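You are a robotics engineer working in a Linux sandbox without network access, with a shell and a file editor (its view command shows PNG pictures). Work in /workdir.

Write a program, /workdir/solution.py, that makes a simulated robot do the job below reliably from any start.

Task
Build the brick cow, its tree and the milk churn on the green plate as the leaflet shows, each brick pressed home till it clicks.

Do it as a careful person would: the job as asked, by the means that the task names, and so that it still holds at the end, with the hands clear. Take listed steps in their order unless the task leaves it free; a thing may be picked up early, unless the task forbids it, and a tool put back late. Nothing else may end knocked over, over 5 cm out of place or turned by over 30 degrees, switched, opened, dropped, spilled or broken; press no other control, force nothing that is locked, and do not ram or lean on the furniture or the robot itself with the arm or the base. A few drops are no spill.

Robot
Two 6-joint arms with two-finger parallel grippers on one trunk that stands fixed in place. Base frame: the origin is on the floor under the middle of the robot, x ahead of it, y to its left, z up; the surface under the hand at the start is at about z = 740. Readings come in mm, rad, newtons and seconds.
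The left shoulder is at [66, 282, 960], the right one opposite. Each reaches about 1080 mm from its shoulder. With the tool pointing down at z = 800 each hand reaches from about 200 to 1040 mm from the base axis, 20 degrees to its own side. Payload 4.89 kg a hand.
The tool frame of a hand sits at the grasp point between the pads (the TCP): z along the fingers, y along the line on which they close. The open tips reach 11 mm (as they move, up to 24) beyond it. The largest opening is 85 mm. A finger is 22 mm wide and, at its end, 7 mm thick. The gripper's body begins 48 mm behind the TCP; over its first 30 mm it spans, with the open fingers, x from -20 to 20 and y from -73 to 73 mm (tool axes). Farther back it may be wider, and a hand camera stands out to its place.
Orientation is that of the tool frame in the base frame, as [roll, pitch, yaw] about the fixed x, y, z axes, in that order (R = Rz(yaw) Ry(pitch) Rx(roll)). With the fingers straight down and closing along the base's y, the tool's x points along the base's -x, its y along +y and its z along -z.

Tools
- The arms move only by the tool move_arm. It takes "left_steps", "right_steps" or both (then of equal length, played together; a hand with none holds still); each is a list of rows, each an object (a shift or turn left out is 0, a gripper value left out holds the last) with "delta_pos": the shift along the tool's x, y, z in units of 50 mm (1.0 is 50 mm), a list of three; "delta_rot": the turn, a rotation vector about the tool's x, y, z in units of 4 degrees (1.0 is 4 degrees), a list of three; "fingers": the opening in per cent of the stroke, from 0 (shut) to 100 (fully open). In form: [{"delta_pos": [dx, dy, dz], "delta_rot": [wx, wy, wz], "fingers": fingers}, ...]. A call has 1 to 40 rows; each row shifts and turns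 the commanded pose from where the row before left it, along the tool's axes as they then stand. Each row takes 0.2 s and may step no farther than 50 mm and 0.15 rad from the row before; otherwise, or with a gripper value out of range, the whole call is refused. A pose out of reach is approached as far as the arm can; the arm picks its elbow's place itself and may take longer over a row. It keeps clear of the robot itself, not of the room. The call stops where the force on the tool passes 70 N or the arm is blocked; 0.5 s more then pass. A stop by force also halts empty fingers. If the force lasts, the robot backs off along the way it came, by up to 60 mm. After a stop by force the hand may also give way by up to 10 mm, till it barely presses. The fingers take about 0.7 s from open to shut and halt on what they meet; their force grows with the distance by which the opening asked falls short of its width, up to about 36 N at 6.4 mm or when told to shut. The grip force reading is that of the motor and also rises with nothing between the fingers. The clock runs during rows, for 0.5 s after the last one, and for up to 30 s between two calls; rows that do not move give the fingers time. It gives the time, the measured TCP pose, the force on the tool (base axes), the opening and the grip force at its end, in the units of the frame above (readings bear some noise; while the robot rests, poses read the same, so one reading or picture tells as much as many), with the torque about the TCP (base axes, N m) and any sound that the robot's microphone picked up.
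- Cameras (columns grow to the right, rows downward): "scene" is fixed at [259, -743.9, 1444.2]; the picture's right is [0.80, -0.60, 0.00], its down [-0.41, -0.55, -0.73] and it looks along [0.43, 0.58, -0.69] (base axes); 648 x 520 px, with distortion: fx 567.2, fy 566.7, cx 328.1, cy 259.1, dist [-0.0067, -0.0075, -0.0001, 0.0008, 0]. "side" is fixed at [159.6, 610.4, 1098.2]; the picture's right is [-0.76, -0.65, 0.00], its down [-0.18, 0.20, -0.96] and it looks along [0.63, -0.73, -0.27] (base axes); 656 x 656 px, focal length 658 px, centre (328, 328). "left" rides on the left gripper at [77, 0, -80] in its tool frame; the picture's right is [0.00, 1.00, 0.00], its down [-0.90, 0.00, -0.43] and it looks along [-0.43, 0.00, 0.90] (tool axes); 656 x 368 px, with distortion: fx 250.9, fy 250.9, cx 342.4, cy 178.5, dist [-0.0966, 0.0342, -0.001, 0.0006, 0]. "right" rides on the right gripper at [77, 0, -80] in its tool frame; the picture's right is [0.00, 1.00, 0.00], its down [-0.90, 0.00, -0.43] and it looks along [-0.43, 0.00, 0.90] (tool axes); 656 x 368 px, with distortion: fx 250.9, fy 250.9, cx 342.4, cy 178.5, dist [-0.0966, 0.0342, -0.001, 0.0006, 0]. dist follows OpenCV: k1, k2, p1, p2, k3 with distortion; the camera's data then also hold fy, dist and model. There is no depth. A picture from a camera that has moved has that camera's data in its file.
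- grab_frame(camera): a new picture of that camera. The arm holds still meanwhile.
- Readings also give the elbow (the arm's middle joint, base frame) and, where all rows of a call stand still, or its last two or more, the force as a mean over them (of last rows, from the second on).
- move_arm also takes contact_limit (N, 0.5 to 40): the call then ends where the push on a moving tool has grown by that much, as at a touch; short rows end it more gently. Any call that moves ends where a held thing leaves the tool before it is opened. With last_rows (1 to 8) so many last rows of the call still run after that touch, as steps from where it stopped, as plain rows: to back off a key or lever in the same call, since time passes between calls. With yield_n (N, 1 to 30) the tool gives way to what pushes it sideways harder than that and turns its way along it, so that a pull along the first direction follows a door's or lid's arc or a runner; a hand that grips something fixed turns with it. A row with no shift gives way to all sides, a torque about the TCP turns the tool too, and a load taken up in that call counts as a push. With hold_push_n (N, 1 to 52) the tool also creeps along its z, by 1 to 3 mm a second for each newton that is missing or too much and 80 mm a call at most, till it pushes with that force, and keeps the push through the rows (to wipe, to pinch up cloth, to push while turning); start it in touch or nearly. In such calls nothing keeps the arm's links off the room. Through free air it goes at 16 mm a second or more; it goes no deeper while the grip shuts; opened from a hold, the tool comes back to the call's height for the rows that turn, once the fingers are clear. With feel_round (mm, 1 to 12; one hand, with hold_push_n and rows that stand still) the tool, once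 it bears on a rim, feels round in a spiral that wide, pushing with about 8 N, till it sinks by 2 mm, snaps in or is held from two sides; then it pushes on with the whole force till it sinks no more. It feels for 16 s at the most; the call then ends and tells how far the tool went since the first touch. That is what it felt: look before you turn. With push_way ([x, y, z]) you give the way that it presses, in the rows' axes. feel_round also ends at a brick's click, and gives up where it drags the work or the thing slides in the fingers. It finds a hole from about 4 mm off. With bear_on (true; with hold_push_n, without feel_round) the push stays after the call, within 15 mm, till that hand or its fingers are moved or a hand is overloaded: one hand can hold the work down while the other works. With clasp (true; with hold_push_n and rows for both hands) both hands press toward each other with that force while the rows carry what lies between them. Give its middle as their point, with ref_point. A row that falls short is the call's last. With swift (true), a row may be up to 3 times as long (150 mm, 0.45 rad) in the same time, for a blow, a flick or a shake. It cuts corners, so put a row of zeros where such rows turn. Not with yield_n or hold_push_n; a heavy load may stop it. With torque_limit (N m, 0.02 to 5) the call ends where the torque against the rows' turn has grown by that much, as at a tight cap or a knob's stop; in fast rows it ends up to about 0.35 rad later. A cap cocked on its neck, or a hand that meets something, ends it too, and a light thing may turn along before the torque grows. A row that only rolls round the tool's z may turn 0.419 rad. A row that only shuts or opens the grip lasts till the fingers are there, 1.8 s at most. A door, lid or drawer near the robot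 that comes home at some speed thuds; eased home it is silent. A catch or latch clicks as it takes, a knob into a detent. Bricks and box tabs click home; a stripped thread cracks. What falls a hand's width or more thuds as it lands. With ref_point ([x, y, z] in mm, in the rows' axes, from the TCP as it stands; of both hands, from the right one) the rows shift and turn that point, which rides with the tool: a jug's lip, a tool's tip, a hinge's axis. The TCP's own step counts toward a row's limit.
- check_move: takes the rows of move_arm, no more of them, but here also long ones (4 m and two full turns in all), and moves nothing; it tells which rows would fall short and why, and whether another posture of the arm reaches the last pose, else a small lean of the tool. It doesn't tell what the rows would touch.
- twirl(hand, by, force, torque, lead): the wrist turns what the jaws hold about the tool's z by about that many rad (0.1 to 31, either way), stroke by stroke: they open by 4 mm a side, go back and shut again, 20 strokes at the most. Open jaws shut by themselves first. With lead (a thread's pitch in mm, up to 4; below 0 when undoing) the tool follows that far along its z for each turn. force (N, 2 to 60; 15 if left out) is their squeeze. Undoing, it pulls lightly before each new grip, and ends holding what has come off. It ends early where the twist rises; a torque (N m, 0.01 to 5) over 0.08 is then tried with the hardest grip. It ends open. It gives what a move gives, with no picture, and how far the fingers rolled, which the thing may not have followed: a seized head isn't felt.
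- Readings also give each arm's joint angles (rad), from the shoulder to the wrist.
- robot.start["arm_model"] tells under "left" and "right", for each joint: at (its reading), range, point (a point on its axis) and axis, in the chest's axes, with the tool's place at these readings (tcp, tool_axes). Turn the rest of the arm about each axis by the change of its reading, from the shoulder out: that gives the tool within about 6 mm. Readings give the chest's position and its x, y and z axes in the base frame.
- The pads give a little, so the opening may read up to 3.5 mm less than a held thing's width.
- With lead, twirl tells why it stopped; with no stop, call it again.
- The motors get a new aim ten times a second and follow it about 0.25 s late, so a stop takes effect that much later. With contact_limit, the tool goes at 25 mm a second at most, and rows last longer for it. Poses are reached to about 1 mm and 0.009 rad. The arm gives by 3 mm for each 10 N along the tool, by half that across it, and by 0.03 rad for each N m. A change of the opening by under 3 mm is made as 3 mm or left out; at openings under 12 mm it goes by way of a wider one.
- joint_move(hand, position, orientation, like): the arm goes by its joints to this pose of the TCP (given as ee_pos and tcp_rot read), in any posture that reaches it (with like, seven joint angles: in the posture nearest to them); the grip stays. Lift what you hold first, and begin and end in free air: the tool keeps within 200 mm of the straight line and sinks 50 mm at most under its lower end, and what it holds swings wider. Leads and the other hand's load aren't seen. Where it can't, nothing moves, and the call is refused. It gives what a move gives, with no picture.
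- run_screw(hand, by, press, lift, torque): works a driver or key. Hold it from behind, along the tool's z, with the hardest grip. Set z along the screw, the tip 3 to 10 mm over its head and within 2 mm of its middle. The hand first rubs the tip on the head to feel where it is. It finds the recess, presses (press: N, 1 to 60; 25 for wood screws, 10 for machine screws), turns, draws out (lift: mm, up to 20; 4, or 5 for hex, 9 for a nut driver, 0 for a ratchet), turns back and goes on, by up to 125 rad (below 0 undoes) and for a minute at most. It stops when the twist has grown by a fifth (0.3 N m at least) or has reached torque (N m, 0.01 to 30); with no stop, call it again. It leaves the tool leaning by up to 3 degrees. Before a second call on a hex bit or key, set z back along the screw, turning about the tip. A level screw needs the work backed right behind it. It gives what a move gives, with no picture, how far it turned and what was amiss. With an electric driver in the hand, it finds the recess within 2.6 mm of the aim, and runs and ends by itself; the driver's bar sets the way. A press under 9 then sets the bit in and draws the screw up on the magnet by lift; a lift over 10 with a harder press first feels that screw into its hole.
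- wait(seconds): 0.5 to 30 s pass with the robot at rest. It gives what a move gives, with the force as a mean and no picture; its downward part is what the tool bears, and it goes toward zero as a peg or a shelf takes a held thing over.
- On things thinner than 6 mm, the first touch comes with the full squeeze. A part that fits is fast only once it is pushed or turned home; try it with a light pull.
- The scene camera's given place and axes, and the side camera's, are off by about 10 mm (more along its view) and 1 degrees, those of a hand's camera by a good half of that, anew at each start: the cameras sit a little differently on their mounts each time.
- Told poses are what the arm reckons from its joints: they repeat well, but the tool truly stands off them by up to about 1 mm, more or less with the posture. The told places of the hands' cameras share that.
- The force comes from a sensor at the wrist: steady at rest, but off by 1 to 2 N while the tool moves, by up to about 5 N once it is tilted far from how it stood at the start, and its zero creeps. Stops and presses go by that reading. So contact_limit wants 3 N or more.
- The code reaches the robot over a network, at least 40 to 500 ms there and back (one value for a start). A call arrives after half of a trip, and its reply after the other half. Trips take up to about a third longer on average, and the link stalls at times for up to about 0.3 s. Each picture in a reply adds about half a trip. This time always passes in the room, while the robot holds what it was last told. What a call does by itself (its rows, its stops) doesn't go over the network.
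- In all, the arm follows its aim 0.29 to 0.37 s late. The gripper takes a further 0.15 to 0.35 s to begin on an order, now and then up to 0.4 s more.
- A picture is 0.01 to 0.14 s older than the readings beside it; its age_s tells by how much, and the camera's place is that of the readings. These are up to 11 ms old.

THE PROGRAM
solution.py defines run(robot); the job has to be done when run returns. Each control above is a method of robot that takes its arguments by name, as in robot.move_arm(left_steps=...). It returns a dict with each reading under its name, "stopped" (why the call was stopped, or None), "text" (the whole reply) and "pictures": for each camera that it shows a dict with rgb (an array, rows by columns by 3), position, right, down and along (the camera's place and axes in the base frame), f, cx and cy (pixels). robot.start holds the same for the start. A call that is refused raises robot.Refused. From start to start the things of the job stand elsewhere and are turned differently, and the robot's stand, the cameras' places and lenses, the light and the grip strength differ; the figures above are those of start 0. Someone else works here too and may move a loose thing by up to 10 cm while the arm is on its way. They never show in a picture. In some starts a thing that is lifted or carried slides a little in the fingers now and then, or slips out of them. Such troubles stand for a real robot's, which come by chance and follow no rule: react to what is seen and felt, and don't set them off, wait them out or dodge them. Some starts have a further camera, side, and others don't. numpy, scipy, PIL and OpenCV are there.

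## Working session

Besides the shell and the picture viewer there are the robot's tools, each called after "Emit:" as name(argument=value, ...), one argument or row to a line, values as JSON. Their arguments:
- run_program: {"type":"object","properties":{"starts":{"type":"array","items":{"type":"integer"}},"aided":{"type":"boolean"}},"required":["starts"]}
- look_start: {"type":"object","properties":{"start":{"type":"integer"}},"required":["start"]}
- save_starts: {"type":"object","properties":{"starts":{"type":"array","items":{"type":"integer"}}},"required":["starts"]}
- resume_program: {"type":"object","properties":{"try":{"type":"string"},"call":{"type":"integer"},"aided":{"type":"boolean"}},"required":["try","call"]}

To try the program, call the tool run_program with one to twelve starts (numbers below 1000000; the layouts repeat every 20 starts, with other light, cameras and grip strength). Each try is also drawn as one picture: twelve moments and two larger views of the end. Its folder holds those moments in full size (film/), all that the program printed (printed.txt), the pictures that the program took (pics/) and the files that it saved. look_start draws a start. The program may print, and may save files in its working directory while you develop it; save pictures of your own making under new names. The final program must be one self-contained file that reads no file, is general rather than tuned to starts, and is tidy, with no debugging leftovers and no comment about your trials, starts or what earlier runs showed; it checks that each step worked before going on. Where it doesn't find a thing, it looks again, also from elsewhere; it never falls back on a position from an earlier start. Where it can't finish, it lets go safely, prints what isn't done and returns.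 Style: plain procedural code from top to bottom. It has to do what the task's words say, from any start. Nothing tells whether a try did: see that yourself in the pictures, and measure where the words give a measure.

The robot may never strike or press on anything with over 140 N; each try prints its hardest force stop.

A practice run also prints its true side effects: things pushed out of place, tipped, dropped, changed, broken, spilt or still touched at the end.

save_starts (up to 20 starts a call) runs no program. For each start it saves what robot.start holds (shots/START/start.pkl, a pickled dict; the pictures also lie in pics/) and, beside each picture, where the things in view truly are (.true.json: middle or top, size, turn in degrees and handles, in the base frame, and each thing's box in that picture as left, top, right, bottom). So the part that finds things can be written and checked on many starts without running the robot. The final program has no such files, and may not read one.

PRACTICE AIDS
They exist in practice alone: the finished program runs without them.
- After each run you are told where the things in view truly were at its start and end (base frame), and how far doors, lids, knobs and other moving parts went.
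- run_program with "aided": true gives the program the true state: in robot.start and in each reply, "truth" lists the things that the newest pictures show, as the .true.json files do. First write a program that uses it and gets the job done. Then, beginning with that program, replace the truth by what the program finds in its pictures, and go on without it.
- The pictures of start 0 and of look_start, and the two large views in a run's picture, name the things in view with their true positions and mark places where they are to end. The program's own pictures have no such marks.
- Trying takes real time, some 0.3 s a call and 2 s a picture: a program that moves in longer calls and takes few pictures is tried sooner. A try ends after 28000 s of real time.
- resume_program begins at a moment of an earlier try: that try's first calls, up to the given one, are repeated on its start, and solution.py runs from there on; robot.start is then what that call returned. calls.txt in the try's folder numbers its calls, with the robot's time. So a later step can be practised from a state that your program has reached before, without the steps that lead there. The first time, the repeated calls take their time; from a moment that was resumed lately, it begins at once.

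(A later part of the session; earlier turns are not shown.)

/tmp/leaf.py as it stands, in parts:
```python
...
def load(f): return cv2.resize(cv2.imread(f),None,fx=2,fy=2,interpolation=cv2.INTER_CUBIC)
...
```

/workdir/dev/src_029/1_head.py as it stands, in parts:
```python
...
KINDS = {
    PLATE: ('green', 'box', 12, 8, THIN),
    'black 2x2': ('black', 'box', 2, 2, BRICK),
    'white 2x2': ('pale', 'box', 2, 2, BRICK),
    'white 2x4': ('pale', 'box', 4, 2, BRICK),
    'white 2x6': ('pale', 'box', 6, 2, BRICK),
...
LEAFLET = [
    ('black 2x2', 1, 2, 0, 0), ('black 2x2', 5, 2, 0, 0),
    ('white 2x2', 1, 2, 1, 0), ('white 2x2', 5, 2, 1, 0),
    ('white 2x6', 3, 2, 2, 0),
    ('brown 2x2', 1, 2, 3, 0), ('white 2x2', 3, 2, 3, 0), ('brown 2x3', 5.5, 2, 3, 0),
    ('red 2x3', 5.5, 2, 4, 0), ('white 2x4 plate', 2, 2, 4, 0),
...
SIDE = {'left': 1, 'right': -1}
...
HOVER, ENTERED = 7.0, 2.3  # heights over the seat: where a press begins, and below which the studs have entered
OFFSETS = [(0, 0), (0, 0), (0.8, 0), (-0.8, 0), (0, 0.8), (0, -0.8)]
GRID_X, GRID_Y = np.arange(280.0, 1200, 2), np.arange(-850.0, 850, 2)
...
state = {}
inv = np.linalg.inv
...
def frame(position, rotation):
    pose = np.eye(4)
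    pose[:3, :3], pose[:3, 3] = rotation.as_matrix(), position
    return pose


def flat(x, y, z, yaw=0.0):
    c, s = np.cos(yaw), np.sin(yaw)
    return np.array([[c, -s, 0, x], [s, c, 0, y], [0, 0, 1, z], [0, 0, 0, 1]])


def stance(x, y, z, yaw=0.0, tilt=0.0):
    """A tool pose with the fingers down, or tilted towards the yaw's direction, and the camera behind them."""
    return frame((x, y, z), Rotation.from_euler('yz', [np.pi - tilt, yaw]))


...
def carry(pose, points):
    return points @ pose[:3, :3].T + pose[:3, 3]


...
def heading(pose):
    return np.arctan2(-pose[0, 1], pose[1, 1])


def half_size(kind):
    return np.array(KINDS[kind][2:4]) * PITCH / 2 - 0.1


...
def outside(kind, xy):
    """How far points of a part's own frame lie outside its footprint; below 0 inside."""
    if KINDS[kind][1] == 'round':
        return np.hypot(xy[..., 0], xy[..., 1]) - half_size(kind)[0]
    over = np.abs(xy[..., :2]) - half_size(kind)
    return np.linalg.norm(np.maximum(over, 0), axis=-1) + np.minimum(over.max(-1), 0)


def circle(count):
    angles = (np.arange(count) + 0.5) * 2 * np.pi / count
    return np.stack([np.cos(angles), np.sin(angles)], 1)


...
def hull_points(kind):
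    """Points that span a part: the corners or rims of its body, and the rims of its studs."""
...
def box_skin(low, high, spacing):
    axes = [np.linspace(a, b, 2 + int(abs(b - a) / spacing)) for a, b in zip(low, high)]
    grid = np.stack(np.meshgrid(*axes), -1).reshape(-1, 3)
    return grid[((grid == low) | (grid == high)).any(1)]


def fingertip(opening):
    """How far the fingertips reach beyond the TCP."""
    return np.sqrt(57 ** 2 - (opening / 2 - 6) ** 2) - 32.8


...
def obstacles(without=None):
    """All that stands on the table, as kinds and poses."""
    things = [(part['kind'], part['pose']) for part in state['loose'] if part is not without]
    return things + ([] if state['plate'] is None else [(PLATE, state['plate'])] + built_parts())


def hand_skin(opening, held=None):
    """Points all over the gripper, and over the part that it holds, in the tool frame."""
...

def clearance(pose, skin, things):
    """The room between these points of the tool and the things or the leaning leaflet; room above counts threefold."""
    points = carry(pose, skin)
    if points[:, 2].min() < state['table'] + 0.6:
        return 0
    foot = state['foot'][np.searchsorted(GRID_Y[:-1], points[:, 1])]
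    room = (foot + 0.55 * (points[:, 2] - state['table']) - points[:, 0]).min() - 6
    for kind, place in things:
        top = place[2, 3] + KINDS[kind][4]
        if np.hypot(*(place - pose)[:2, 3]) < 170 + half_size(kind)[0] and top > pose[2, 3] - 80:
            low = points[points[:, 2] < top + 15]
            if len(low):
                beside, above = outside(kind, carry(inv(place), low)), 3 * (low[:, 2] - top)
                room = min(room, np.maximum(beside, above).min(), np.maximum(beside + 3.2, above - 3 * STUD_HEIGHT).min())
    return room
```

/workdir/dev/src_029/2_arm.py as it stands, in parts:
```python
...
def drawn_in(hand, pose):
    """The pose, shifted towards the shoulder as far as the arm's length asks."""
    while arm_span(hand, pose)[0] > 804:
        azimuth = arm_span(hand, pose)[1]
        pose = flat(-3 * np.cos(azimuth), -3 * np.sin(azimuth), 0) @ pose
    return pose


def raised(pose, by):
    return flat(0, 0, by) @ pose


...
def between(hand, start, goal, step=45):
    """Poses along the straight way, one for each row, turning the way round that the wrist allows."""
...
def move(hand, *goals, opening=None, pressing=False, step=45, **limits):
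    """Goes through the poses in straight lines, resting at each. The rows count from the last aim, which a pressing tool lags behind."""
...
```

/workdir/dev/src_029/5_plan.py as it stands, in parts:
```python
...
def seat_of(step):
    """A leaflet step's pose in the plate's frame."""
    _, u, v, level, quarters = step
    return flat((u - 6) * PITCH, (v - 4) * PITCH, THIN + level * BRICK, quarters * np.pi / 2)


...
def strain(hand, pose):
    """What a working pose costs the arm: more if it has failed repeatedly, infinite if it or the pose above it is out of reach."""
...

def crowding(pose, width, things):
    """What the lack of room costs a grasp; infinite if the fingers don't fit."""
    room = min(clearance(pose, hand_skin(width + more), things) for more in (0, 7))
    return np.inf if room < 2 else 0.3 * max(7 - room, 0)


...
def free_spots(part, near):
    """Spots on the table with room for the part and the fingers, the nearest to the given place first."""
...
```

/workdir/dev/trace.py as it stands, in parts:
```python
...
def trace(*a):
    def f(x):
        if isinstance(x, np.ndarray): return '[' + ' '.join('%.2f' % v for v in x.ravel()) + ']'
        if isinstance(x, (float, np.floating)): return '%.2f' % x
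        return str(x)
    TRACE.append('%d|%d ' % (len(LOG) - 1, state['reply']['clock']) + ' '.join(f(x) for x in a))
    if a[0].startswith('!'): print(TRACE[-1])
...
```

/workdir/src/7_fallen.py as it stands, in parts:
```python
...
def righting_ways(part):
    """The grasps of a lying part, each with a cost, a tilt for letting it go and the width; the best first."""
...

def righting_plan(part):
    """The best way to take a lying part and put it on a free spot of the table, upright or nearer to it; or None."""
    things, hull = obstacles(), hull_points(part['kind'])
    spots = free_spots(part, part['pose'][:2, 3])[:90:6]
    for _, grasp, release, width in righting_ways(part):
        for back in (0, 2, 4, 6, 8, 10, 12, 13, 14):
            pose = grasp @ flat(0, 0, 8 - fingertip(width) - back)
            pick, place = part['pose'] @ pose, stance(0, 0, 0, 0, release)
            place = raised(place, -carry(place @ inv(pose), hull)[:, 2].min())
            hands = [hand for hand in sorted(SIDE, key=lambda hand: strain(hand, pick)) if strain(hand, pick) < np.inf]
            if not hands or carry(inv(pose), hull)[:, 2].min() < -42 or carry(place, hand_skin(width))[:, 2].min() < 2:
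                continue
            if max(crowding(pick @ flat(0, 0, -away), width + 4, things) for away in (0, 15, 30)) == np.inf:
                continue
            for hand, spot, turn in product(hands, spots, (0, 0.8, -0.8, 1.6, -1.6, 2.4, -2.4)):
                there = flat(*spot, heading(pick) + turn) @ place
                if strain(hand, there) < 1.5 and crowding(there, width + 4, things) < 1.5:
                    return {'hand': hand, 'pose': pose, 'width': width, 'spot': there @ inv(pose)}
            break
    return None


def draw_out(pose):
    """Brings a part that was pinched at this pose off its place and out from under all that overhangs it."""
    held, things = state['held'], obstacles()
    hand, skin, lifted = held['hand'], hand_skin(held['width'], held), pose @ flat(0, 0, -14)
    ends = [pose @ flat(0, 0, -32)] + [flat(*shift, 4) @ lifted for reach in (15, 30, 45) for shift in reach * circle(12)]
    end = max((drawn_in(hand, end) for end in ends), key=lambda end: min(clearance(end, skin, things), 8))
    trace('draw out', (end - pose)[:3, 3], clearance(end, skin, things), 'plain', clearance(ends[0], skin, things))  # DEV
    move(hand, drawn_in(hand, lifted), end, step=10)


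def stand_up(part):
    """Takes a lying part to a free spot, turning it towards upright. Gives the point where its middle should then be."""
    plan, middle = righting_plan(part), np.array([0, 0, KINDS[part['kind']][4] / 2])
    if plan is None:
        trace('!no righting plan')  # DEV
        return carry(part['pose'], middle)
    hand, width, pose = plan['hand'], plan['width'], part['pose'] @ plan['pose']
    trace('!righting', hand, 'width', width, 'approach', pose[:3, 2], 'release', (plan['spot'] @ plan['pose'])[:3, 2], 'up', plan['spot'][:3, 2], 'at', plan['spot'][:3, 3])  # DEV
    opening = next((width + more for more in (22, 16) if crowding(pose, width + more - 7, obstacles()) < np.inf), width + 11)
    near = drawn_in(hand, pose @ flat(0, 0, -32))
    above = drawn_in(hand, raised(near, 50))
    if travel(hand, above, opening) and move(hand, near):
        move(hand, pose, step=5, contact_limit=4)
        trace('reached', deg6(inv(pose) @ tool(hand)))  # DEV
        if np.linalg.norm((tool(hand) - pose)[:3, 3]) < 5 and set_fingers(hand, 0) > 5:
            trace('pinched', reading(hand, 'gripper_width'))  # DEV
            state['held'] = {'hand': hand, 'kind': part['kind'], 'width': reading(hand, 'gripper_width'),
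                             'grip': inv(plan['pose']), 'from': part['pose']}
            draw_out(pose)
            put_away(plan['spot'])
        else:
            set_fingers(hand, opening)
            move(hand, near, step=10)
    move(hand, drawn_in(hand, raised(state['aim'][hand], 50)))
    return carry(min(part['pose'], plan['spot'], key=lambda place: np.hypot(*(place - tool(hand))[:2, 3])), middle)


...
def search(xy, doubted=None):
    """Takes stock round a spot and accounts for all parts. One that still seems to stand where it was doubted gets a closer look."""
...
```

View /tmp/crop.png

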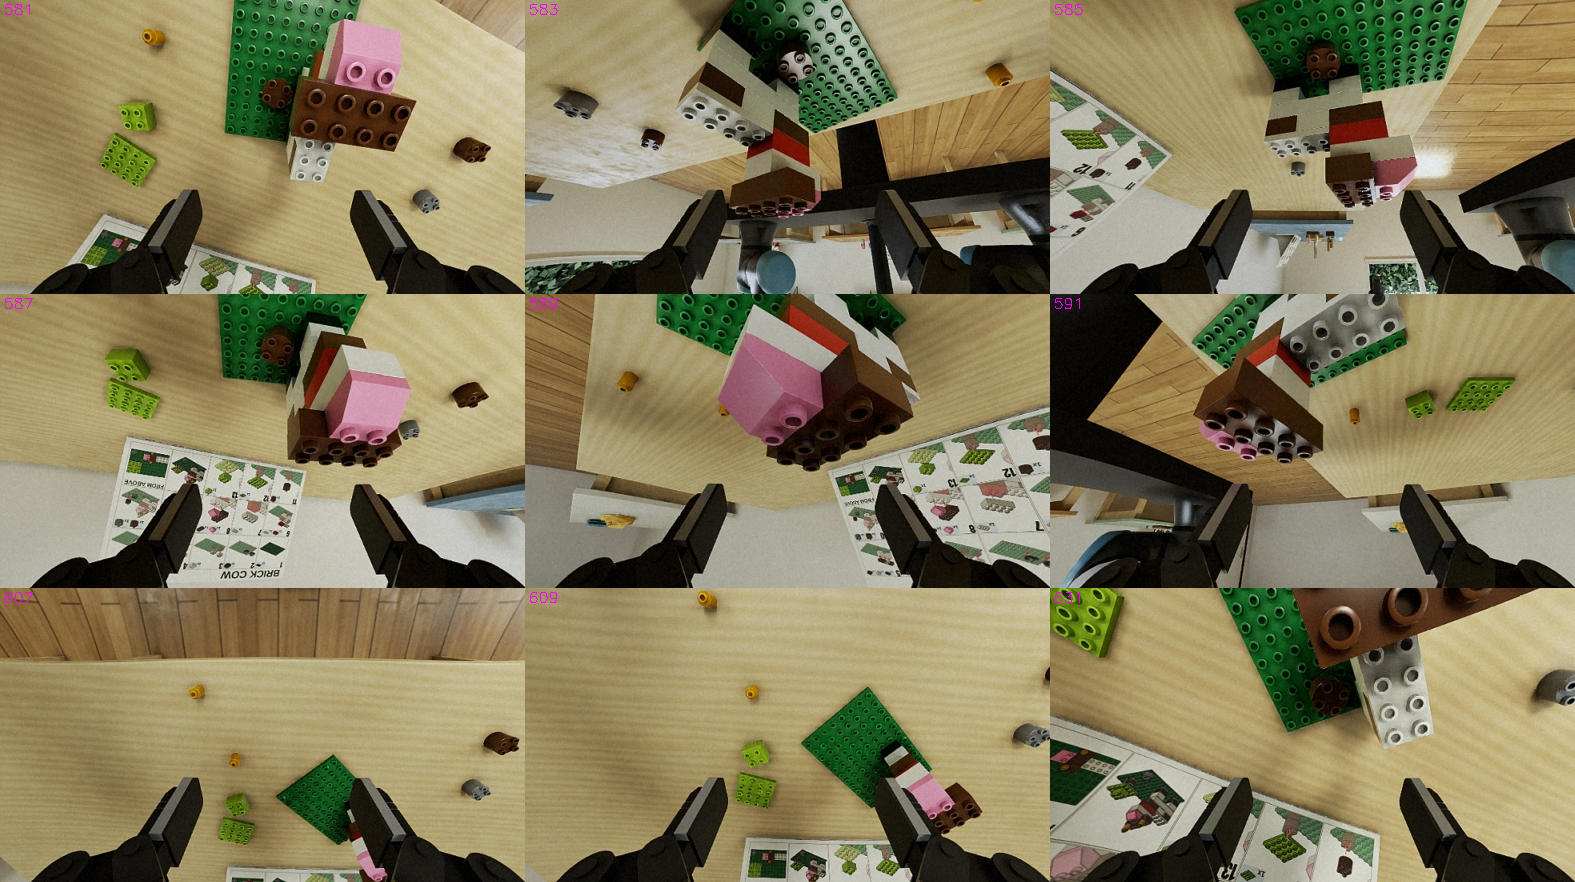

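```bash
cd /workdir && python3 - <<'E'
import pickle,numpy as np, solution as S
from scipy.spatial.transform import Rotation as R
np.set_printoptions(precision=2,suppress=True,linewidth=200)
L=pickle.load(open('runs/030_start129/log.pkl','rb'))
plate=S.flat(602,-33,740.06,np.radians(-166.52))
things=[(S.PLATE,plate)]+[(s[0],plate@S.seat_of(s)) for s in S.LEAFLET[:13]]
S.state.update(skins={},table=740,foot=np.full(len(S.GRID_Y),2400.))
for i in (594,596,597):
    r=L[i-1][2]; p=np.array(r['right_ee_pos']); M=R.from_euler('xyz',r['right_tcp_rot']).as_matrix()
    for s in L[i][1]['right_steps']:
        p=p+M@np.array(s.get('delta_pos',[0,0,0]))*50; M=M@R.from_rotvec(np.radians(4)*np.array(s.get('delta_rot',[0,0,0]))).as_matrix()
        T=np.eye(4);T[:3,:3]=M;T[:3,3]=p
        print(i,p,M[:,2],M[:,0],'clear',round(S.clearance(T,S.hand_skin(31),things),1), 'in plate', S.carry(S.inv(plate),p))
for i in range(555,632):
    t=L[i][2].get('truth')
    if t:
        t=t.get('things') if isinstance(t,dict) else t
        print(i,[(x['name'][:12],np.round(x['centre']).tolist(),round(x['yaw']),round(x['tilt'])) for x in t if 'green' in x['name'] or 'brown round' in x['name']])
E
ls runs/030_start129/film
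```

```text
594 [650.28 -64.23 799.2 ] [-0.27  0.66 -0.7 ] [-0.27  0.65  0.71] clear 20.0 in plate [-39.67  41.62  59.14]
594 [649.06 -61.25 796.  ] [-0.27  0.66 -0.7 ] [-0.27  0.65  0.71] clear 16.9 in plate [-39.17  38.44  55.94]
594 [647.83 -58.28 792.8 ] [-0.27  0.66 -0.71] [-0.27  0.65  0.71] clear 13.7 in plate [-38.68  35.27  52.74]
594 [646.61 -55.31 789.6 ] [-0.27  0.66 -0.71] [-0.27  0.65  0.71] clear 10.5 in plate [-38.18  32.09  49.54]
594 [645.39 -52.33 786.41] [-0.27  0.66 -0.71] [-0.27  0.65  0.71] clear 7.3 in plate [-37.69  28.91  46.35]
594 [644.17 -49.36 783.21] [-0.27  0.66 -0.71] [-0.27  0.65  0.71] clear 4.2 in plate [-37.19  25.74  43.15]
594 [642.95 -46.38 780.01] [-0.27  0.65 -0.71] [-0.27  0.65  0.71] clear 1.0 in plate [-36.7   22.56  39.95]
594 [642.95 -46.38 780.01] [-0.27  0.65 -0.71] [-0.27  0.65  0.71] clear 1.0 in plate [-36.7   22.56  39.95]
596 [645.22 -51.65 785.63] [-0.28  0.65 -0.7 ] [-0.27  0.65  0.71] clear 6.8 in plate [-37.69  28.21  45.57]
596 [647.05 -56.09 790.45] [-0.27  0.65 -0.71] [-0.27  0.65  0.71] clear 11.5 in plate [-38.42  32.96  50.39]
596 [647.05 -56.09 790.45] [-0.27  0.65 -0.71] [-0.27  0.65  0.71] clear 11.5 in plate [-38.42  32.96  50.39]
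596 [652.37 -61.38 792.43] [-0.27  0.65 -0.71] [-0.27  0.65  0.71] clear 17.9 in plate [-42.36  39.34  52.37]
596 [657.69 -66.68 794.41] [-0.27  0.65 -0.71] [-0.27  0.65  0.71] clear 24.3 in plate [-46.31  45.73  54.35]
596 [657.69 -66.68 794.41] [-0.27  0.65 -0.71] [-0.27  0.65  0.71] clear 24.3 in plate [-46.31  45.73  54.35]
597 [657.22 -66.51 816.58] [-0.27  0.66 -0.71] [-0.27  0.65  0.71] clear 23.9 in plate [-45.89  45.46  76.52]
597 [657.24 -66.52 839.26] [-0.27  0.66 -0.71] [-0.27  0.65  0.71] clear 23.9 in plate [-45.9   45.48  99.2 ]
597 [657.26 -66.54 861.94] [-0.27  0.66 -0.71] [-0.27  0.65  0.71] clear 23.9 in plate [-45.92  45.49 121.88]
597 [657.27 -66.55 884.62] [-0.27  0.66 -0.71] [-0.27  0.65  0.71] clear 23.9 in plate [-45.93  45.51 144.56]
597 [657.29 -66.56 907.3 ] [-0.27  0.66 -0.71] [-0.27  0.65  0.71] clear 31.0 in plate [-45.95  45.52 167.24]
597 [657.31 -66.57 929.98] [-0.27  0.66 -0.71] [-0.27  0.65  0.71] clear 1764.3 in plate [-45.96  45.54 189.92]
597 [657.31 -66.57 929.98] [-0.27  0.66 -0.71] [-0.27  0.65  0.71] clear 1764.3 in plate [-45.96  45.54 189.92]
597 [677.78 -57.21 929.97] [-0.26  0.63 -0.74] [-0.28  0.68  0.68] clear 1745.3 in plate [-68.05  41.21 189.91]
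597 [698.25 -47.86 929.96] [-0.24  0.6  -0.77] [-0.29  0.71  0.64] clear 1726.4 in plate [-90.14  36.88 189.9 ]
597 [718.72 -38.5  929.95] [-0.23  0.56 -0.79] [-0.3   0.73  0.61] clear 1707.4 in plate [-112.22   32.56  189.89]
597 [739.19 -29.14 929.94] [-0.22  0.53 -0.82] [-0.31  0.76  0.57] clear 1688.4 in plate [-134.31   28.23  189.88]
597 [759.66 -19.78 929.92] [-0.21  0.5  -0.84] [-0.32  0.78  0.54] clear 1669.5 in plate [-156.4    23.9   189.86]
597 [780.13 -10.43 929.91] [-0.19  0.46 -0.87] [-0.33  0.8   0.5 ] clear 1650.5 in plate [-178.48   19.57  189.85]
597 [780.13 -10.43 929.91] [-0.19  0.46 -0.87] [-0.33  0.8   0.5 ] clear 1650.5 in plate [-178.48   19.57  189.85]
597 [780.11 -10.41 908.79] [-0.19  0.46 -0.87] [-0.33  0.8   0.5 ] clear 120.6 in plate [-178.47   19.56  168.73]
597 [780.09 -10.4  887.67] [-0.19  0.46 -0.87] [-0.33  0.8   0.5 ] clear 108.7 in plate [-178.46   19.54  147.61]
597 [780.08 -10.39 866.54] [-0.19  0.46 -0.87] [-0.33  0.8   0.5 ] clear 67.0 in plate [-178.44   19.53  126.48]
597 [780.06 -10.38 845.42] [-0.19  0.46 -0.87] [-0.33  0.8   0.5 ] clear 59.4 in plate [-178.43   19.51  105.36]
597 [780.04 -10.37 824.3 ] [-0.19  0.46 -0.87] [-0.33  0.8   0.5 ] clear 51.3 in plate [-178.41   19.5    84.24]
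597 [780.04 -10.37 824.3 ] [-0.19  0.46 -0.87] [-0.33  0.8   0.5 ] clear 51.3 in plate [-178.41   19.5    84.24]
555 [('green base p', [603.0, -34.0, 745.0], -166, 0)]
556 [('green base p', [603.0, -34.0, 745.0], -166, 0)]
557 [('green base p', [603.0, -34.0, 745.0], -166, 0)]
558 [('green base p', [603.0, -34.0, 745.0], -166, 0)]
559 [('green base p', [603.0, -34.0, 745.0], -166, 0)]
560 [('green base p', [603.0, -34.0, 745.0], -166, 0)]
561 [('green base p', [603.0, -34.0, 745.0], -166, 0)]
562 [('green base p', [603.0, -34.0, 745.0], -166, 0)]
563 [('green base p', [603.0, -34.0, 745.0], -166, 0)]
564 [('green base p', [603.0, -34.0, 745.0], -166, 0)]
565 [('green base p', [603.0, -34.0, 745.0], -166, 0)]
566 [('green base p', [603.0, -34.0, 745.0], -166, 0)]
567 [('green base p', [603.0, -34.0, 745.0], -166, 0)]
568 [('green base p', [603.0, -34.0, 745.0], -166, 0)]
569 [('green base p', [603.0, -34.0, 745.0], -166, 0)]
570 [('green base p', [603.0, -34.0, 745.0], -166, 0)]
571 [('green base p', [603.0, -34.0, 745.0], -166, 0)]
572 [('green base p', [603.0, -34.0, 745.0], -166, 0)]
573 [('green base p', [603.0, -34.0, 745.0], -166, 0)]
574 [('green base p', [603.0, -34.0, 745.0], -166, 0)]
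575 [('green base p', [603.0, -34.0, 745.0], -166, 0)]
576 [('green base p', [603.0, -34.0, 745.0], -166, 0)]
577 [('green base p', [603.0, -34.0, 745.0], -166, 0)]
578 [('green base p', [603.0, -34.0, 745.0], -166, 0)]
579 [('green base p', [603.0, -34.0, 745.0], -166, 0)]
580 [('green base p', [603.0, -34.0, 745.0], -166, 0)]
581 [('green base p', [603.0, -34.0, 745.0], -166, 0)]
582 [('green base p', [603.0, -34.0, 745.0], -166, 0)]
583 [('green base p', [603.0, -34.0, 745.0], -166, 0)]
584 [('green base p', [603.0, -34.0, 745.0], -166, 0)]
585 [('green base p', [603.0, -34.0, 745.0], -166, 0)]
586 [('green base p', [603.0, -34.0, 745.0], -166, 0)]
587 [('green base p', [603.0, -34.0, 745.0], -166, 0)]
588 [('green base p', [603.0, -34.0, 745.0], -166, 0)]
589 [('green base p', [603.0, -34.0, 745.0], -166, 0)]
590 [('green base p', [603.0, -34.0, 745.0], -166, 0)]
591 [('green base p', [603.0, -34.0, 745.0], -166, 0)]
592 [('green base p', [603.0, -34.0, 745.0], -166, 0)]
593 [('green base p', [603.0, -34.0, 745.0], -166, 0)]
594 [('green base p', [603.0, -34.0, 745.0], -166, 0)]
595 [('green base p', [604.0, -33.0, 745.0], -166, 0)]
596 [('green base p', [614.0, -48.0, 745.0], -166, 0)]
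597 [('green base p', [740.0, 1.0, 745.0], -136, 0)]
598 [('green base p', [740.0, 1.0, 745.0], -136, 0)]
599 [('green base p', [740.0, 1.0, 745.0], -136, 0)]
600 [('green base p', [740.0, 1.0, 745.0], -136, 0)]
601 [('green base p', [740.0, 1.0, 745.0], -136, 0)]
602 [('green base p', [740.0, 1.0, 745.0], -136, 0)]
603 [('green base p', [740.0, 1.0, 745.0], -136, 0)]
604 [('green base p', [740.0, 1.0, 745.0], -136, 0)]
605 [('green base p', [740.0, 1.0, 745.0], -136, 0)]
606 [('green base p', [740.0, 1.0, 745.0], -136, 0)]
607 [('green base p', [740.0, 1.0, 745.0], -136, 0)]
608 [('green base p', [740.0, 1.0, 745.0], -136, 0)]
609 [('green base p', [740.0, 1.0, 745.0], -136, 0)]
610 [('green base p', [740.0, 1.0, 745.0], -136, 0)]
611 [('green base p', [740.0, 1.0, 745.0], -136, 0)]
612 [('green base p', [740.0, 1.0, 745.0], -136, 0)]
613 [('green base p', [740.0, 1.0, 745.0], -136, 0)]
614 [('green base p', [740.0, 1.0, 745.0], -136, 0)]
615 [('green base p', [740.0, 1.0, 745.0], -136, 0)]
616 [('green base p', [740.0, 1.0, 745.0], -136, 0)]
617 [('green base p', [740.0, 1.0, 745.0], -136, 0)]
618 [('green base p', [740.0, 1.0, 745.0], -136, 0)]
619 [('green base p', [740.0, 1.0, 745.0], -136, 0)]
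620 [('green base p', [740.0, 1.0, 745.0], -136, 0)]
621 [('green base p', [740.0, 1.0, 745.0], -136, 0)]
622 [('green base p', [740.0, 1.0, 745.0], -136, 0)]
623 [('green base p', [740.0, 1.0, 745.0], -136, 0)]
624 [('green base p', [740.0, 1.0, 745.0], -136, 0)]
625 [('green base p', [740.0, 1.0, 745.0], -136, 0)]
626 [('green base p', [740.0, 1.0, 745.0], -136, 0)]
627 [('green base p', [740.0, 1.0, 745.0], -136, 0)]
628 [('green base p', [740.0, 1.0, 745.0], -136, 0)]
629 [('green base p', [740.0, 1.0, 745.0], -136, 0)]
630 [('green base p', [740.0, 1.0, 745.0], -136, 0)]
631 [('green base p', [740.0, 1.0, 745.0], -136, 0)]
00_0s.png
01_39s.png
02_90s.png
03_152s.png
04_213s.png
05_339s.png
06_472s.png
07_722s.png
08_847s.png
09_992s.png
10_1222s.png
11_1401s.png
```

```bash
cd /workdir && python3 - <<'E'
import pickle,glob,collections
c=collections.Counter()
for f in glob.glob('runs/0[23]*/log.pkl'):
    L=pickle.load(open(f,'rb'))
    for n,kw,r in L:
        if r.get('heard'): c[n,str(r['heard'])]+=1
print(c)
L=pickle.load(open('runs/030_start129/log.pkl','rb'))
print([(i,l[2]['heard']) for i,l in enumerate(L) if l[2].get('heard')])
print(L[591][2].keys())
E
dev/tr.sh 030_start129 828 840; dev/tr.sh 030_start121 380 445; cat src/4_survey.py
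```

```text
Counter({('move_arm', 'click'): 1520, ('move_arm', 'thud'): 23, ('move_arm', 'pop'): 20, ('move_arm', 'click, click'): 4, ('move_arm', 'click, pop'): 2, ('move_arm', 'pop, click'): 2, ('move_arm', 'pop, click, click'): 1, ('move_arm', 'thud, thud'): 1})
[(97, 'click'), (117, 'click'), (151, 'click'), (193, 'click'), (215, 'click'), (234, 'click'), (325, 'click'), (336, 'thud'), (370, 'click'), (400, 'click'), (421, 'click'), (443, 'click'), (463, 'click'), (483, 'click'), (597, 'pop')]
dict_keys(['stopped', 'taken', 'truth', 'pictures'])
829|1393 stock 2 7 of 7 []
829|1393 !RESULT grey round missing [] calls 58 plate moved [-0.02 1.41 -0.55]
380|582 !DROP 0 lime 2x2 (-23.392983880547423, 11.922972893351824)
382|586 !search [796.80 -325.40]
394|598 stock 0 7 of 8 ['lime 2x2']
394|598 !voted lime 2x2 [784.00 -242.00 751.92] 3.87
406|617 !lying lime 2x2 [784.00 -242.00 755.92] 7.78 misfit 7.47 centre [781.25 -240.34 764.23] up [-0.01 0.01 1.00] x [1.00 -0.01 0.01]
406|617 !no righting plan
418|661 !plate found [759.00 -237.00 739.92 0.00 0.00 172.89]
430|673 stock 0 7 of 8 ['lime 2x2']
430|673 !voted lime 2x2 [773.00 -247.00 767.92] 2.53
442|692 !lying lime 2x2 [777.00 -243.00 759.92] 6.27 misfit 15.30 centre [781.07 -240.43 764.61] up [0.00 -0.01 1.00] x [0.01 1.00 0.01]
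442|692 !no righting plan

# ---------------------------------------------------------------- looking round

def survey_height():
    return max([state['table'] + 190] + [pose[2, 3] + 80 for _, pose in built_parts()])


def survey(shift=0):
    """Pictures of the whole table in front of the robot, each hand taking its own side."""
    views = []
    columns = [('right', -100), ('right', -350), ('right', -600), ('left', 150), ('left', 400)]
    for number, (hand, y) in enumerate(columns):
        rows = [(470, 0), (590, 0), (710, 0), (830, 0), (830, 0.4)]
        for x, tilt in rows[::-1] if number % 2 else rows:
            if travel(hand, drawn_in(hand, stance(x - abs(shift), y + 2 * shift, survey_height(), 0, tilt))):
                views.append(look(hand))
    return views


def hand_for(xy):
    """The hand that looks at a spot: the one at work, if it gets there easily."""
    hand = state['busy']
    if hand is None or SIDE[hand] * xy[1] < -150 or arm_span(hand, stance(*xy, 800))[0] > 840:
        return 'left' if xy[1] > 0 else 'right'
    return hand


def views_round(xy):
    """Pictures of the table round a spot."""
    hand, views = hand_for(xy), []
    for dx, dy in ((-70, -80), (40, -80), (150, -80), (150, 80), (40, 80), (-70, 80)):
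        pose = drawn_in(hand, stance(np.clip(xy[0] + dx, 430, 880), xy[1] + dy, survey_height(), 0, 0.3 * (xy[0] + dx > 880)))
        if clearance(pose, hand_skin(85), []) > 10 and travel(hand, pose, 85):
            views.append(look(hand))
    return views


def views_of(hand, point, sides):
    """Pictures of a point from these sides, each given as the tool's turn from the arm's line, its tilt and the distance."""
    azimuth, views = arm_span(hand, stance(*point[:2], 850))[1], []
    for yaw, tilt, distance in sides:
        pose = stance(0, 0, 0, azimuth + yaw, tilt)
        pose[:3, 3] = point - carry(pose @ CAMERA_MOUNT, np.array([0, -0.2, 1]) * distance)
        poses = (drawn_in(hand, raised(pose, up)) for up in range(0, 200, 10))
        pose = next((pose for pose in poses if clearance(pose, hand_skin(85), obstacles()) > 25 and wrist_clear(hand, pose)), None)
        if pose is not None and arm_span(hand, pose)[0] > 200 and travel(hand, pose):
            views.append(look(hand))
    return views


def find_plate():
    """Finds the plate again after it has been moved. Gives the views that show it, or None."""
    for shift in (None, 0):
        views = views_round(state['plate'][:2, 3]) if shift is None else survey(shift)
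        rough = plate_in(colour_map(views))
        if rough is not None:
            yaw = heading(state['plate']) + wrap(2 * (heading(rough) - heading(state['plate']))) / 2
            state['plate'] = scan(views, PLATE, square_round(rough[:2, 3], 20), state['table'], yaw + np.radians(np.arange(-4, 4.1)))[2]
            trace('!plate found', deg6(state['plate']))  # DEV
            return views
    return None


def calibrate(hand):
    """Finds how the hand's camera sits from pictures of the plate's studs. Gives the plate's pose, or None."""
    plate = state['plate']
    views = views_of(hand, plate[:3, 3], [(0, 0, 207), (1.1, 0, 177), (1.1, 0.4, 197), (0, 0.4, 177),
                                          (0, -0.3, 197), (-1.1, 0, 177), (-1.1, 0.4, 197)])
    if len(views) < 5:
        return None
    places, yaws = square_round(plate[:2, 3], 18), heading(plate) + np.radians([-3, -1.5, 0, 1.5, 3])
    sightings = [max((scan([view], PLATE, places, plate[2, 3] + dz, yaws) for dz in range(-15, 16, 5)),
                     key=lambda found: found[0])[2] for view in views]
    for _ in range(2):
        seen = [inv(camera_of(view)) @ pose @ nudge(fit(view, [(PLATE, pose)], pose, (10, 10, 10, 0.1, 0.1, 0.1), (4, 3, 2, 2, 1.5, 1.5))[0])
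                for view, pose in zip(views, sightings)]

        def misses(both):
            return np.concatenate([six_of(inv(plate @ nudge(both[6:])) @ view['tool'] @ CAMERA_MOUNT @ nudge(both) @ pose)
                                   * (1, 1, 0.5, 60, 60, 150) for view, pose in zip(views, seen)])

        best = least_squares(misses, np.zeros(12), loss='soft_l1', f_scale=0.3, x_scale=(1, 1, 1, 0.01, 0.01, 0.01) * 2)
        state['mount'][hand], plate = CAMERA_MOUNT @ nudge(best.x), plate @ nudge(best.x[6:])
        views, sightings = [masked(view) for view in views], [plate] * len(views)
    trace('calibrated', hand, deg6(nudge(best.x)), 'plate', deg6(plate), 'worst', abs(best.fun).reshape(-1, 6).max(1))  # DEV
    if (abs(best.fun).reshape(-1, 6).max(1) > 0.9).sum() < 2:
        return plate
    state['mount'][hand] = CAMERA_MOUNT
    return None


def mark_areas(colours):
    """Notes where parts may be put, which is among the others, and where fallen ones are sought: on all the bare table."""
    corners = np.vstack([part_corners(*thing) for thing in obstacles()])
    among = cv2.fillConvexPoly(np.zeros(colours.shape, np.uint8), cv2.convexHull(np.int32(cell_of(corners)[::-1]).T.copy()), 1)
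    state['work area'] = 2 * cv2.distanceTransform(among, cv2.DIST_L2, 5)
    bare = np.uint8(colours == 0) | cv2.dilate(among, np.ones((31, 31)))
    state['search area'] = cv2.erode(bare, np.ones((25, 25))) * (GRID_X[:, None] < state['foot'] - 8)


def get_ready():
    """Surveys the table, calibrates both cameras and lists the loose parts. Gives the survey's views, or None."""
    state['busy'] = 'left'
    for shift in (0, 50, -50):
        state['plate'] = None
        views = survey(shift)
        colours = colour_map(views)
        state['plate'] = plate_in(colours)
        if state['plate'] is None:
            continue
        state['foot'] = leaflet_foot(colours)
        plates = [calibrate(hand) for hand in ('left', 'right')]
        if all(plate is not None for plate in plates):
            state['plate'], state['table'] = plates[1], np.mean([plate[2, 3] for plate in plates])
            colours = colour_map([masked(view) for view in views])
            state['foot'] = leaflet_foot(colours)
            take_stock(views)
            mark_areas(colours)
            return views
    return None
```

```bash
cd /workdir && cp -r src dev/src_030 && cat src/[1-9]_*.py dev/trace.py > /tmp/old.py && python3 - <<'E'
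import re
p='src/1_head.py'
s=open(p).read()
s=s.replace('''def clearance(pose, skin, things):
    """The room between these points of the tool and the things or the leaning leaflet; room above counts threefold."""
''','''def clearance(pose, skin, things, under=False):
    """The room between these points of the tool and the things or the leaning leaflet.

    Room above a thing counts threefold. Room under it counts only if asked, as the tool can't rise from there."""
''')
s=s.replace('''                room = min(room, np.maximum(beside, above).min(), np.maximum(beside + 3.2''','''                beside = np.maximum(beside, place[2, 3] - low[:, 2]) if under else beside
                room = min(room, np.maximum(beside, above).min(), np.maximum(beside + 3.2''')
open(p,'w').write(s)
p='src/5_plan.py'
s=open(p).read()
s=s.replace('def crowding(pose, width, things):','def crowding(pose, width, things, under=False):')
s=s.replace('clearance(pose, hand_skin(width + more), things) for more in (0, 7))','clearance(pose, hand_skin(width + more), things, under) for more in (0, 7))')
open(p,'w').write(s)
p='src/7_fallen.py'
s=open(p).read()
s=s.replace('''            if max(crowding(pick @ flat(0, 0, -away), width + 4, things) for away in (0, 15, 30)) == np.inf:
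                continue
''','''            if not fits_in(pick, width + 11):
                continue
''')
s=s.replace('''def righting_plan(part):''','''def fits_in(pose, opening):
    """Whether the open hand can come down short of this pose and go on to it along its fingers."""
    skin, things = hand_skin(opening), obstacles()
    return all(clearance(pose @ flat(0, 0, -away), skin, things, away < RUN_IN) > 2 for away in np.linspace(0, RUN_IN, 4))


def righting_plan(part):''')
s=s.replace('''    opening = next((width + more for more in (22, 16) if crowding(pose, width + more - 7, obstacles()) < np.inf), width + 11)
    near = drawn_in(hand, pose @ flat(0, 0, -32))
''','''    opening = next((width + more for more in (22, 16) if fits_in(pose, width + more)), width + 11)
    near = drawn_in(hand, pose @ flat(0, 0, -RUN_IN))
''')
s=s.replace('''    hand, skin, lifted = held['hand'], hand_skin(held['width'], held), pose @ flat(0, 0, -14)
    ends = [pose @ flat(0, 0, -32)] + [flat(*shift, 4) @ lifted for reach in (15, 30, 45) for shift in reach * circle(12)]
    end = max((drawn_in(hand, end) for end in ends), key=lambda end: min(clearance(end, skin, things), 8))
    trace('draw out', (end - pose)[:3, 3], clearance(end, skin, things), 'plain', clearance(ends[0], skin, things))  # DEV
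    move(hand, drawn_in(hand, lifted), end, step=10)
''','''    hand, skin, lifted = held['hand'], hand_skin(held['width'], held), raised(pose, 7)
    ends = [lifted @ flat(0, 0, -25)] + [flat(*shift, 8) @ lifted for reach in (20, 35, 50) for shift in reach * circle(12)]
    end = max((drawn_in(hand, end) for end in ends), key=lambda end: min(clearance(end, skin, things), 8))
    trace('draw out', (end - pose)[:3, 3], clearance(end, skin, things), 'plain', clearance(ends[0], skin, things))  # DEV
    move(hand, lifted, end, step=10)
''')
open(p,'w').write(s)
p='src/5_plan.py'
s=open(p).read()
s=s.replace('def crowding(pose, width, things, under=False):','def crowding(pose, width, things):').replace('things, under) for more','things) for more')
open(p,'w').write(s)
p='src/1_head.py'
s=open(p).read()
s=s.replace('''OFFSETS = ''','''RUN_IN = 45.0  # how far the hand goes along its fingers to take a fallen part
OFFSETS = ''',1)
open(p,'w').write(s)
E
cat src/[1-9]_*.py dev/trace.py > /tmp/new.py
cat > dev/undercount.py <<'E'
import sys,glob,json,time,importlib,numpy as np
sys.path.insert(0,'/tmp')
from scipy.spatial.transform import Rotation as R
S=importlib.import_module(sys.argv[1])
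rng=np.random.default_rng(1)
plates=[]
for f in sorted(glob.glob('/workdir/runs/02[19]_start*/trace.txt')):
    for l in open(f):
        if 'PLAN 19' in l: pass
    import re
    t=open(f).read()
    m=re.search(r'calibrated right .*?plate \[(.*?)\]',t); v=list(map(float,m.group(1).split()))
    plates.append(S.flat(v[0],v[1],740,np.radians(v[5])))
st=S.state
st.update(skins={},table=740.,held=None,loose=[],failed=[],busy='right',built=[])
st['foot']=np.full(len(S.GRID_Y),1010.)
wa=np.zeros((len(S.GRID_X),len(S.GRID_Y)));wa[(S.GRID_X>480)&(S.GRID_X<900),:]=100;wa[:,abs(S.GRID_Y)>450]=0;st['work area']=wa
out=[];t0=time.time()
for n in range(int(sys.argv[2])):
    st['plate']=plates[n%len(plates)]@S.flat(0,0,0,np.pi*(n//len(plates)%2))
    nb=rng.choice([7,11,12,13,14,15,16]); kind=S.LEAFLET[nb][0]
    st['built']=[(s[0],S.seat_of(s)) for s in S.LEAFLET[:nb]]
    hull=S.hull_points(kind); half=S.half_size(kind)
    skin=S.box_skin((*-half,0),(*half,S.KINDS[kind][4]),4); skin=skin[S.outside(kind,skin)<0.1] if S.KINDS[kind][1]=='round' else skin
    while True:
        rot=R.from_euler('xz',[rng.choice([0,0,np.pi/2,np.pi]),rng.uniform(0,6.28)])
        P=S.frame((rng.uniform(-100,60),rng.uniform(-64,20),0),rot); P[2,3]=S.THIN+4.5-S.carry(P,hull)[:,2].min()
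        ok=True
        for k,pl in st['built']:
            l=S.carry(S.inv(pl)@P,np.vstack([skin,hull]))
            if np.maximum(np.maximum(S.outside(k,l),l[:,2]-S.KINDS[k][4]),-l[:,2]).min()<0.5: ok=False;break
        if ok: break
    plan=S.righting_plan({'kind':kind,'pose':st['plate']@P})
    out.append(plan is not None)
    if plan is None: print(n,nb,kind,np.round(S.carry(P,np.array([0,0,10.]))[:2]),'up',np.round(P[2,2]),'plate',np.round(st['plate'][:2,3]),round(np.degrees(S.heading(st['plate']))),flush=True)
print(sys.argv[1],sum(out),len(out),round(time.time()-t0))
E
(timeout 560 python3 dev/undercount.py old 100 > /tmp/o.txt &) ; timeout 560 python3 dev/undercount.py new 100 > /tmp/n.txt; sleep 5; cat /tmp/o.txt; echo; cat /tmp/n.txt
```

```text
6 14 yellow round [ 20. -42.] up 0.0 plate [ 580. -153.] 90

43 13 yellow round [-51. -49.] up -1.0 plate [ 724. -218.] -7
68 13 yellow round [-52. -11.] up 1.0 plate [ 545. -100.] 6
new 98 100 98
```

```bash
sleep 120; cat /tmp/o.txt; pgrep -fa undercount
```

```text
6 14 yellow round [ 20. -42.] up 0.0 plate [ 580. -153.] 90
7 13 yellow round [ 26. -48.] up -1.0 plate [ 666. -220.] 177
13468 timeout 560 python3 dev/undercount.py old 100
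```

```bash
cd /workdir; cat /tmp/o.txt; pgrep -fa undercount; diff -r dev/src_030 src
```

```text
6 14 yellow round [ 20. -42.] up 0.0 plate [ 580. -153.] 90
7 13 yellow round [ 26. -48.] up -1.0 plate [ 666. -220.] 177
13 13 yellow round [-49.  -6.] up 1.0 plate [ 665. -219.] 177
14 15 brown round [ 30. -35.] up -1.0 plate [ 708. -101.] 91
24 12 pink slope [-54.  -1.] up 1.0 plate [ 662. -115.] -146
27 12 pink slope [-38.   2.] up 1.0 plate [ 762. -158.] -93
diff -r dev/src_030/1_head.py src/1_head.py
62a63
> RUN_IN = 45.0  # how far the hand goes along its fingers to take a fallen part
221,222c222,225
< def clearance(pose, skin, things):
<     """The room between these points of the tool and the things or the leaning leaflet; room above counts threefold."""
---
> def clearance(pose, skin, things, under=False):
>     """The room between these points of the tool and the things or the leaning leaflet.
> 
>     Room above a thing counts threefold. Room under it counts only if asked, as the tool can't rise from there."""
233a237
>                 beside = np.maximum(beside, place[2, 3] - low[:, 2]) if under else beside
diff -r dev/src_030/7_fallen.py src/7_fallen.py
198a199,204
> def fits_in(pose, opening):
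>     """Whether the open hand can come down short of this pose and go on to it along its fingers."""
>     skin, things = hand_skin(opening), obstacles()
>     return all(clearance(pose @ flat(0, 0, -away), skin, things, away < RUN_IN) > 2 for away in np.linspace(0, RUN_IN, 4))
> 
> 
211c217
<             if max(crowding(pick @ flat(0, 0, -away), width + 4, things) for away in (0, 15, 30)) == np.inf:
---
>             if not fits_in(pick, width + 11):
224,225c230,231
<     hand, skin, lifted = held['hand'], hand_skin(held['width'], held), pose @ flat(0, 0, -14)
<     ends = [pose @ flat(0, 0, -32)] + [flat(*shift, 4) @ lifted for reach in (15, 30, 45) for shift in reach * circle(12)]
---
>     hand, skin, lifted = held['hand'], hand_skin(held['width'], held), raised(pose, 7)
>     ends = [lifted @ flat(0, 0, -25)] + [flat(*shift, 8) @ lifted for reach in (20, 35, 50) for shift in reach * circle(12)]
228c234
<     move(hand, drawn_in(hand, lifted), end, step=10)
---
>     move(hand, lifted, end, step=10)
239,240c245,246
<     opening = next((width + more for more in (22, 16) if crowding(pose, width + more - 7, obstacles()) < np.inf), width + 11)
<     near = drawn_in(hand, pose @ flat(0, 0, -32))
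---
>     opening = next((width + more for more in (22, 16) if fits_in(pose, width + more)), width + 11)
>     near = drawn_in(hand, pose @ flat(0, 0, -RUN_IN))
```

```bash
cd /workdir && python3 - <<'E'
p='src/7_fallen.py'
s=open(p).read()
a=s.index('def fits_in(');b=s.index('def stand_up(')
s=s[:a]+'''def fits_in(hand, pose, opening):
    """Whether the open hand can come down short of this pose and go on to it along its fingers."""
    skin, things, near = hand_skin(opening), obstacles(), drawn_in(hand, pose @ flat(0, 0, -RUN_IN))
    return (clearance(pose, skin, things, under=True) > 2 and clearance(near, skin, things) > 2
            and all(clearance(one, skin, things, under=True) > 2 for one in between(hand, pose, near, 16)[:-1]))


def righting_plan(part):
    """The best way to take a lying part and put it on a free spot of the table, upright or nearer to it; or None."""
    things, hull = obstacles(), hull_points(part['kind'])
    spots = free_spots(part, part['pose'][:2, 3])[:90:6]
    for _, grasp, release, width in righting_ways(part):
        for back in (0, 2, 4, 6, 8, 10, 12, 13, 14):
            pose = grasp @ flat(0, 0, 8 - fingertip(width) - back)
            pick, place = part['pose'] @ pose, stance(0, 0, 0, 0, release)
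            place = raised(place, -carry(place @ inv(pose), hull)[:, 2].min())
            if carry(inv(pose), hull)[:, 2].min() < -42 or carry(place, hand_skin(width))[:, 2].min() < 2:
                continue
            hands = [hand for hand in SIDE if strain(hand, pick) < np.inf and fits_in(hand, pick, width + 11)]
            hands.sort(key=lambda hand: strain(hand, pick))
            for hand, spot, turn in product(hands, spots, (0, 0.8, -0.8, 1.6, -1.6, 2.4, -2.4)):
                there = flat(*spot, heading(pick) + turn) @ place
                if strain(hand, there) < 1.5 and crowding(there, width + 4, things) < 1.5:
                    return {'hand': hand, 'pose': pose, 'width': width, 'spot': there @ inv(pose)}
            if hands:
                break
    return None


def draw_out(pose):
    """Lifts a part that was pinched at this pose off any studs and brings it out from under all that overhangs it."""
    held, things = state['held'], obstacles()
    hand, skin, lifted = held['hand'], hand_skin(held['width'], held), raised(pose, 7)

    def room(end):
        halfway = flat(*(end - lifted)[:3, 3] / 2) @ lifted
        return min(clearance(end, skin, things), 8) + min(clearance(halfway, skin, things, under=True), 2)

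    ends = [lifted @ flat(0, 0, -25)] + [flat(*shift, 6) @ lifted for reach in (20, 35, 50, 65) for shift in reach * circle(12)]
    end = max((drawn_in(hand, end) for end in ends), key=room)
    trace('draw out', (end - pose)[:3, 3], room(end), 'plain', room(ends[0]))  # DEV
    move(hand, lifted, end, step=10)


'''+s[b:]
s=s.replace("if fits_in(pose, width + more))","if fits_in(hand, pose, width + more))")
s=s.replace("""    end = max((drawn_in(hand, end) for end in ends), key=room)
    trace('draw out', (end - pose)[:3, 3], room(end), 'plain', room(ends[0]))  # DEV
    move(hand, lifted, end, step=10)
""","""    end = max((drawn_in(hand, end) for end in ends), key=room)  # DEV
    trace('draw out', (end - pose)[:3, 3], room(end), 'plain', room(ends[0]))  # DEV
    move(hand, lifted, max((drawn_in(hand, end) for end in ends), key=room), step=10)
""")
open(p,'w').write(s)
p='src/1_head.py'
s=open(p).read()
s=s.replace("np.maximum(beside, place[2, 3] - low[:, 2]) if under","np.maximum(beside, place[2, 3] - 7 - low[:, 2]) if under")
s=s.replace("Room above a thing counts threefold. Room under it counts only if asked, as the tool can't rise from there.","Room above a thing counts threefold. Room under it counts only if asked, less what it takes to lift a part off studs.")
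open(p,'w').write(s)
E
cat src/[1-9]_*.py dev/trace.py > /tmp/new.py; timeout 500 python3 dev/undercount.py new 100
```

```text
27 12 pink slope [-38.   2.] up 1.0 plate [ 762. -158.] -93
43 13 yellow round [-51. -49.] up -1.0 plate [ 724. -218.] -7
68 13 yellow round [-52. -11.] up 1.0 plate [ 545. -100.] 6
new 97 100 141
```

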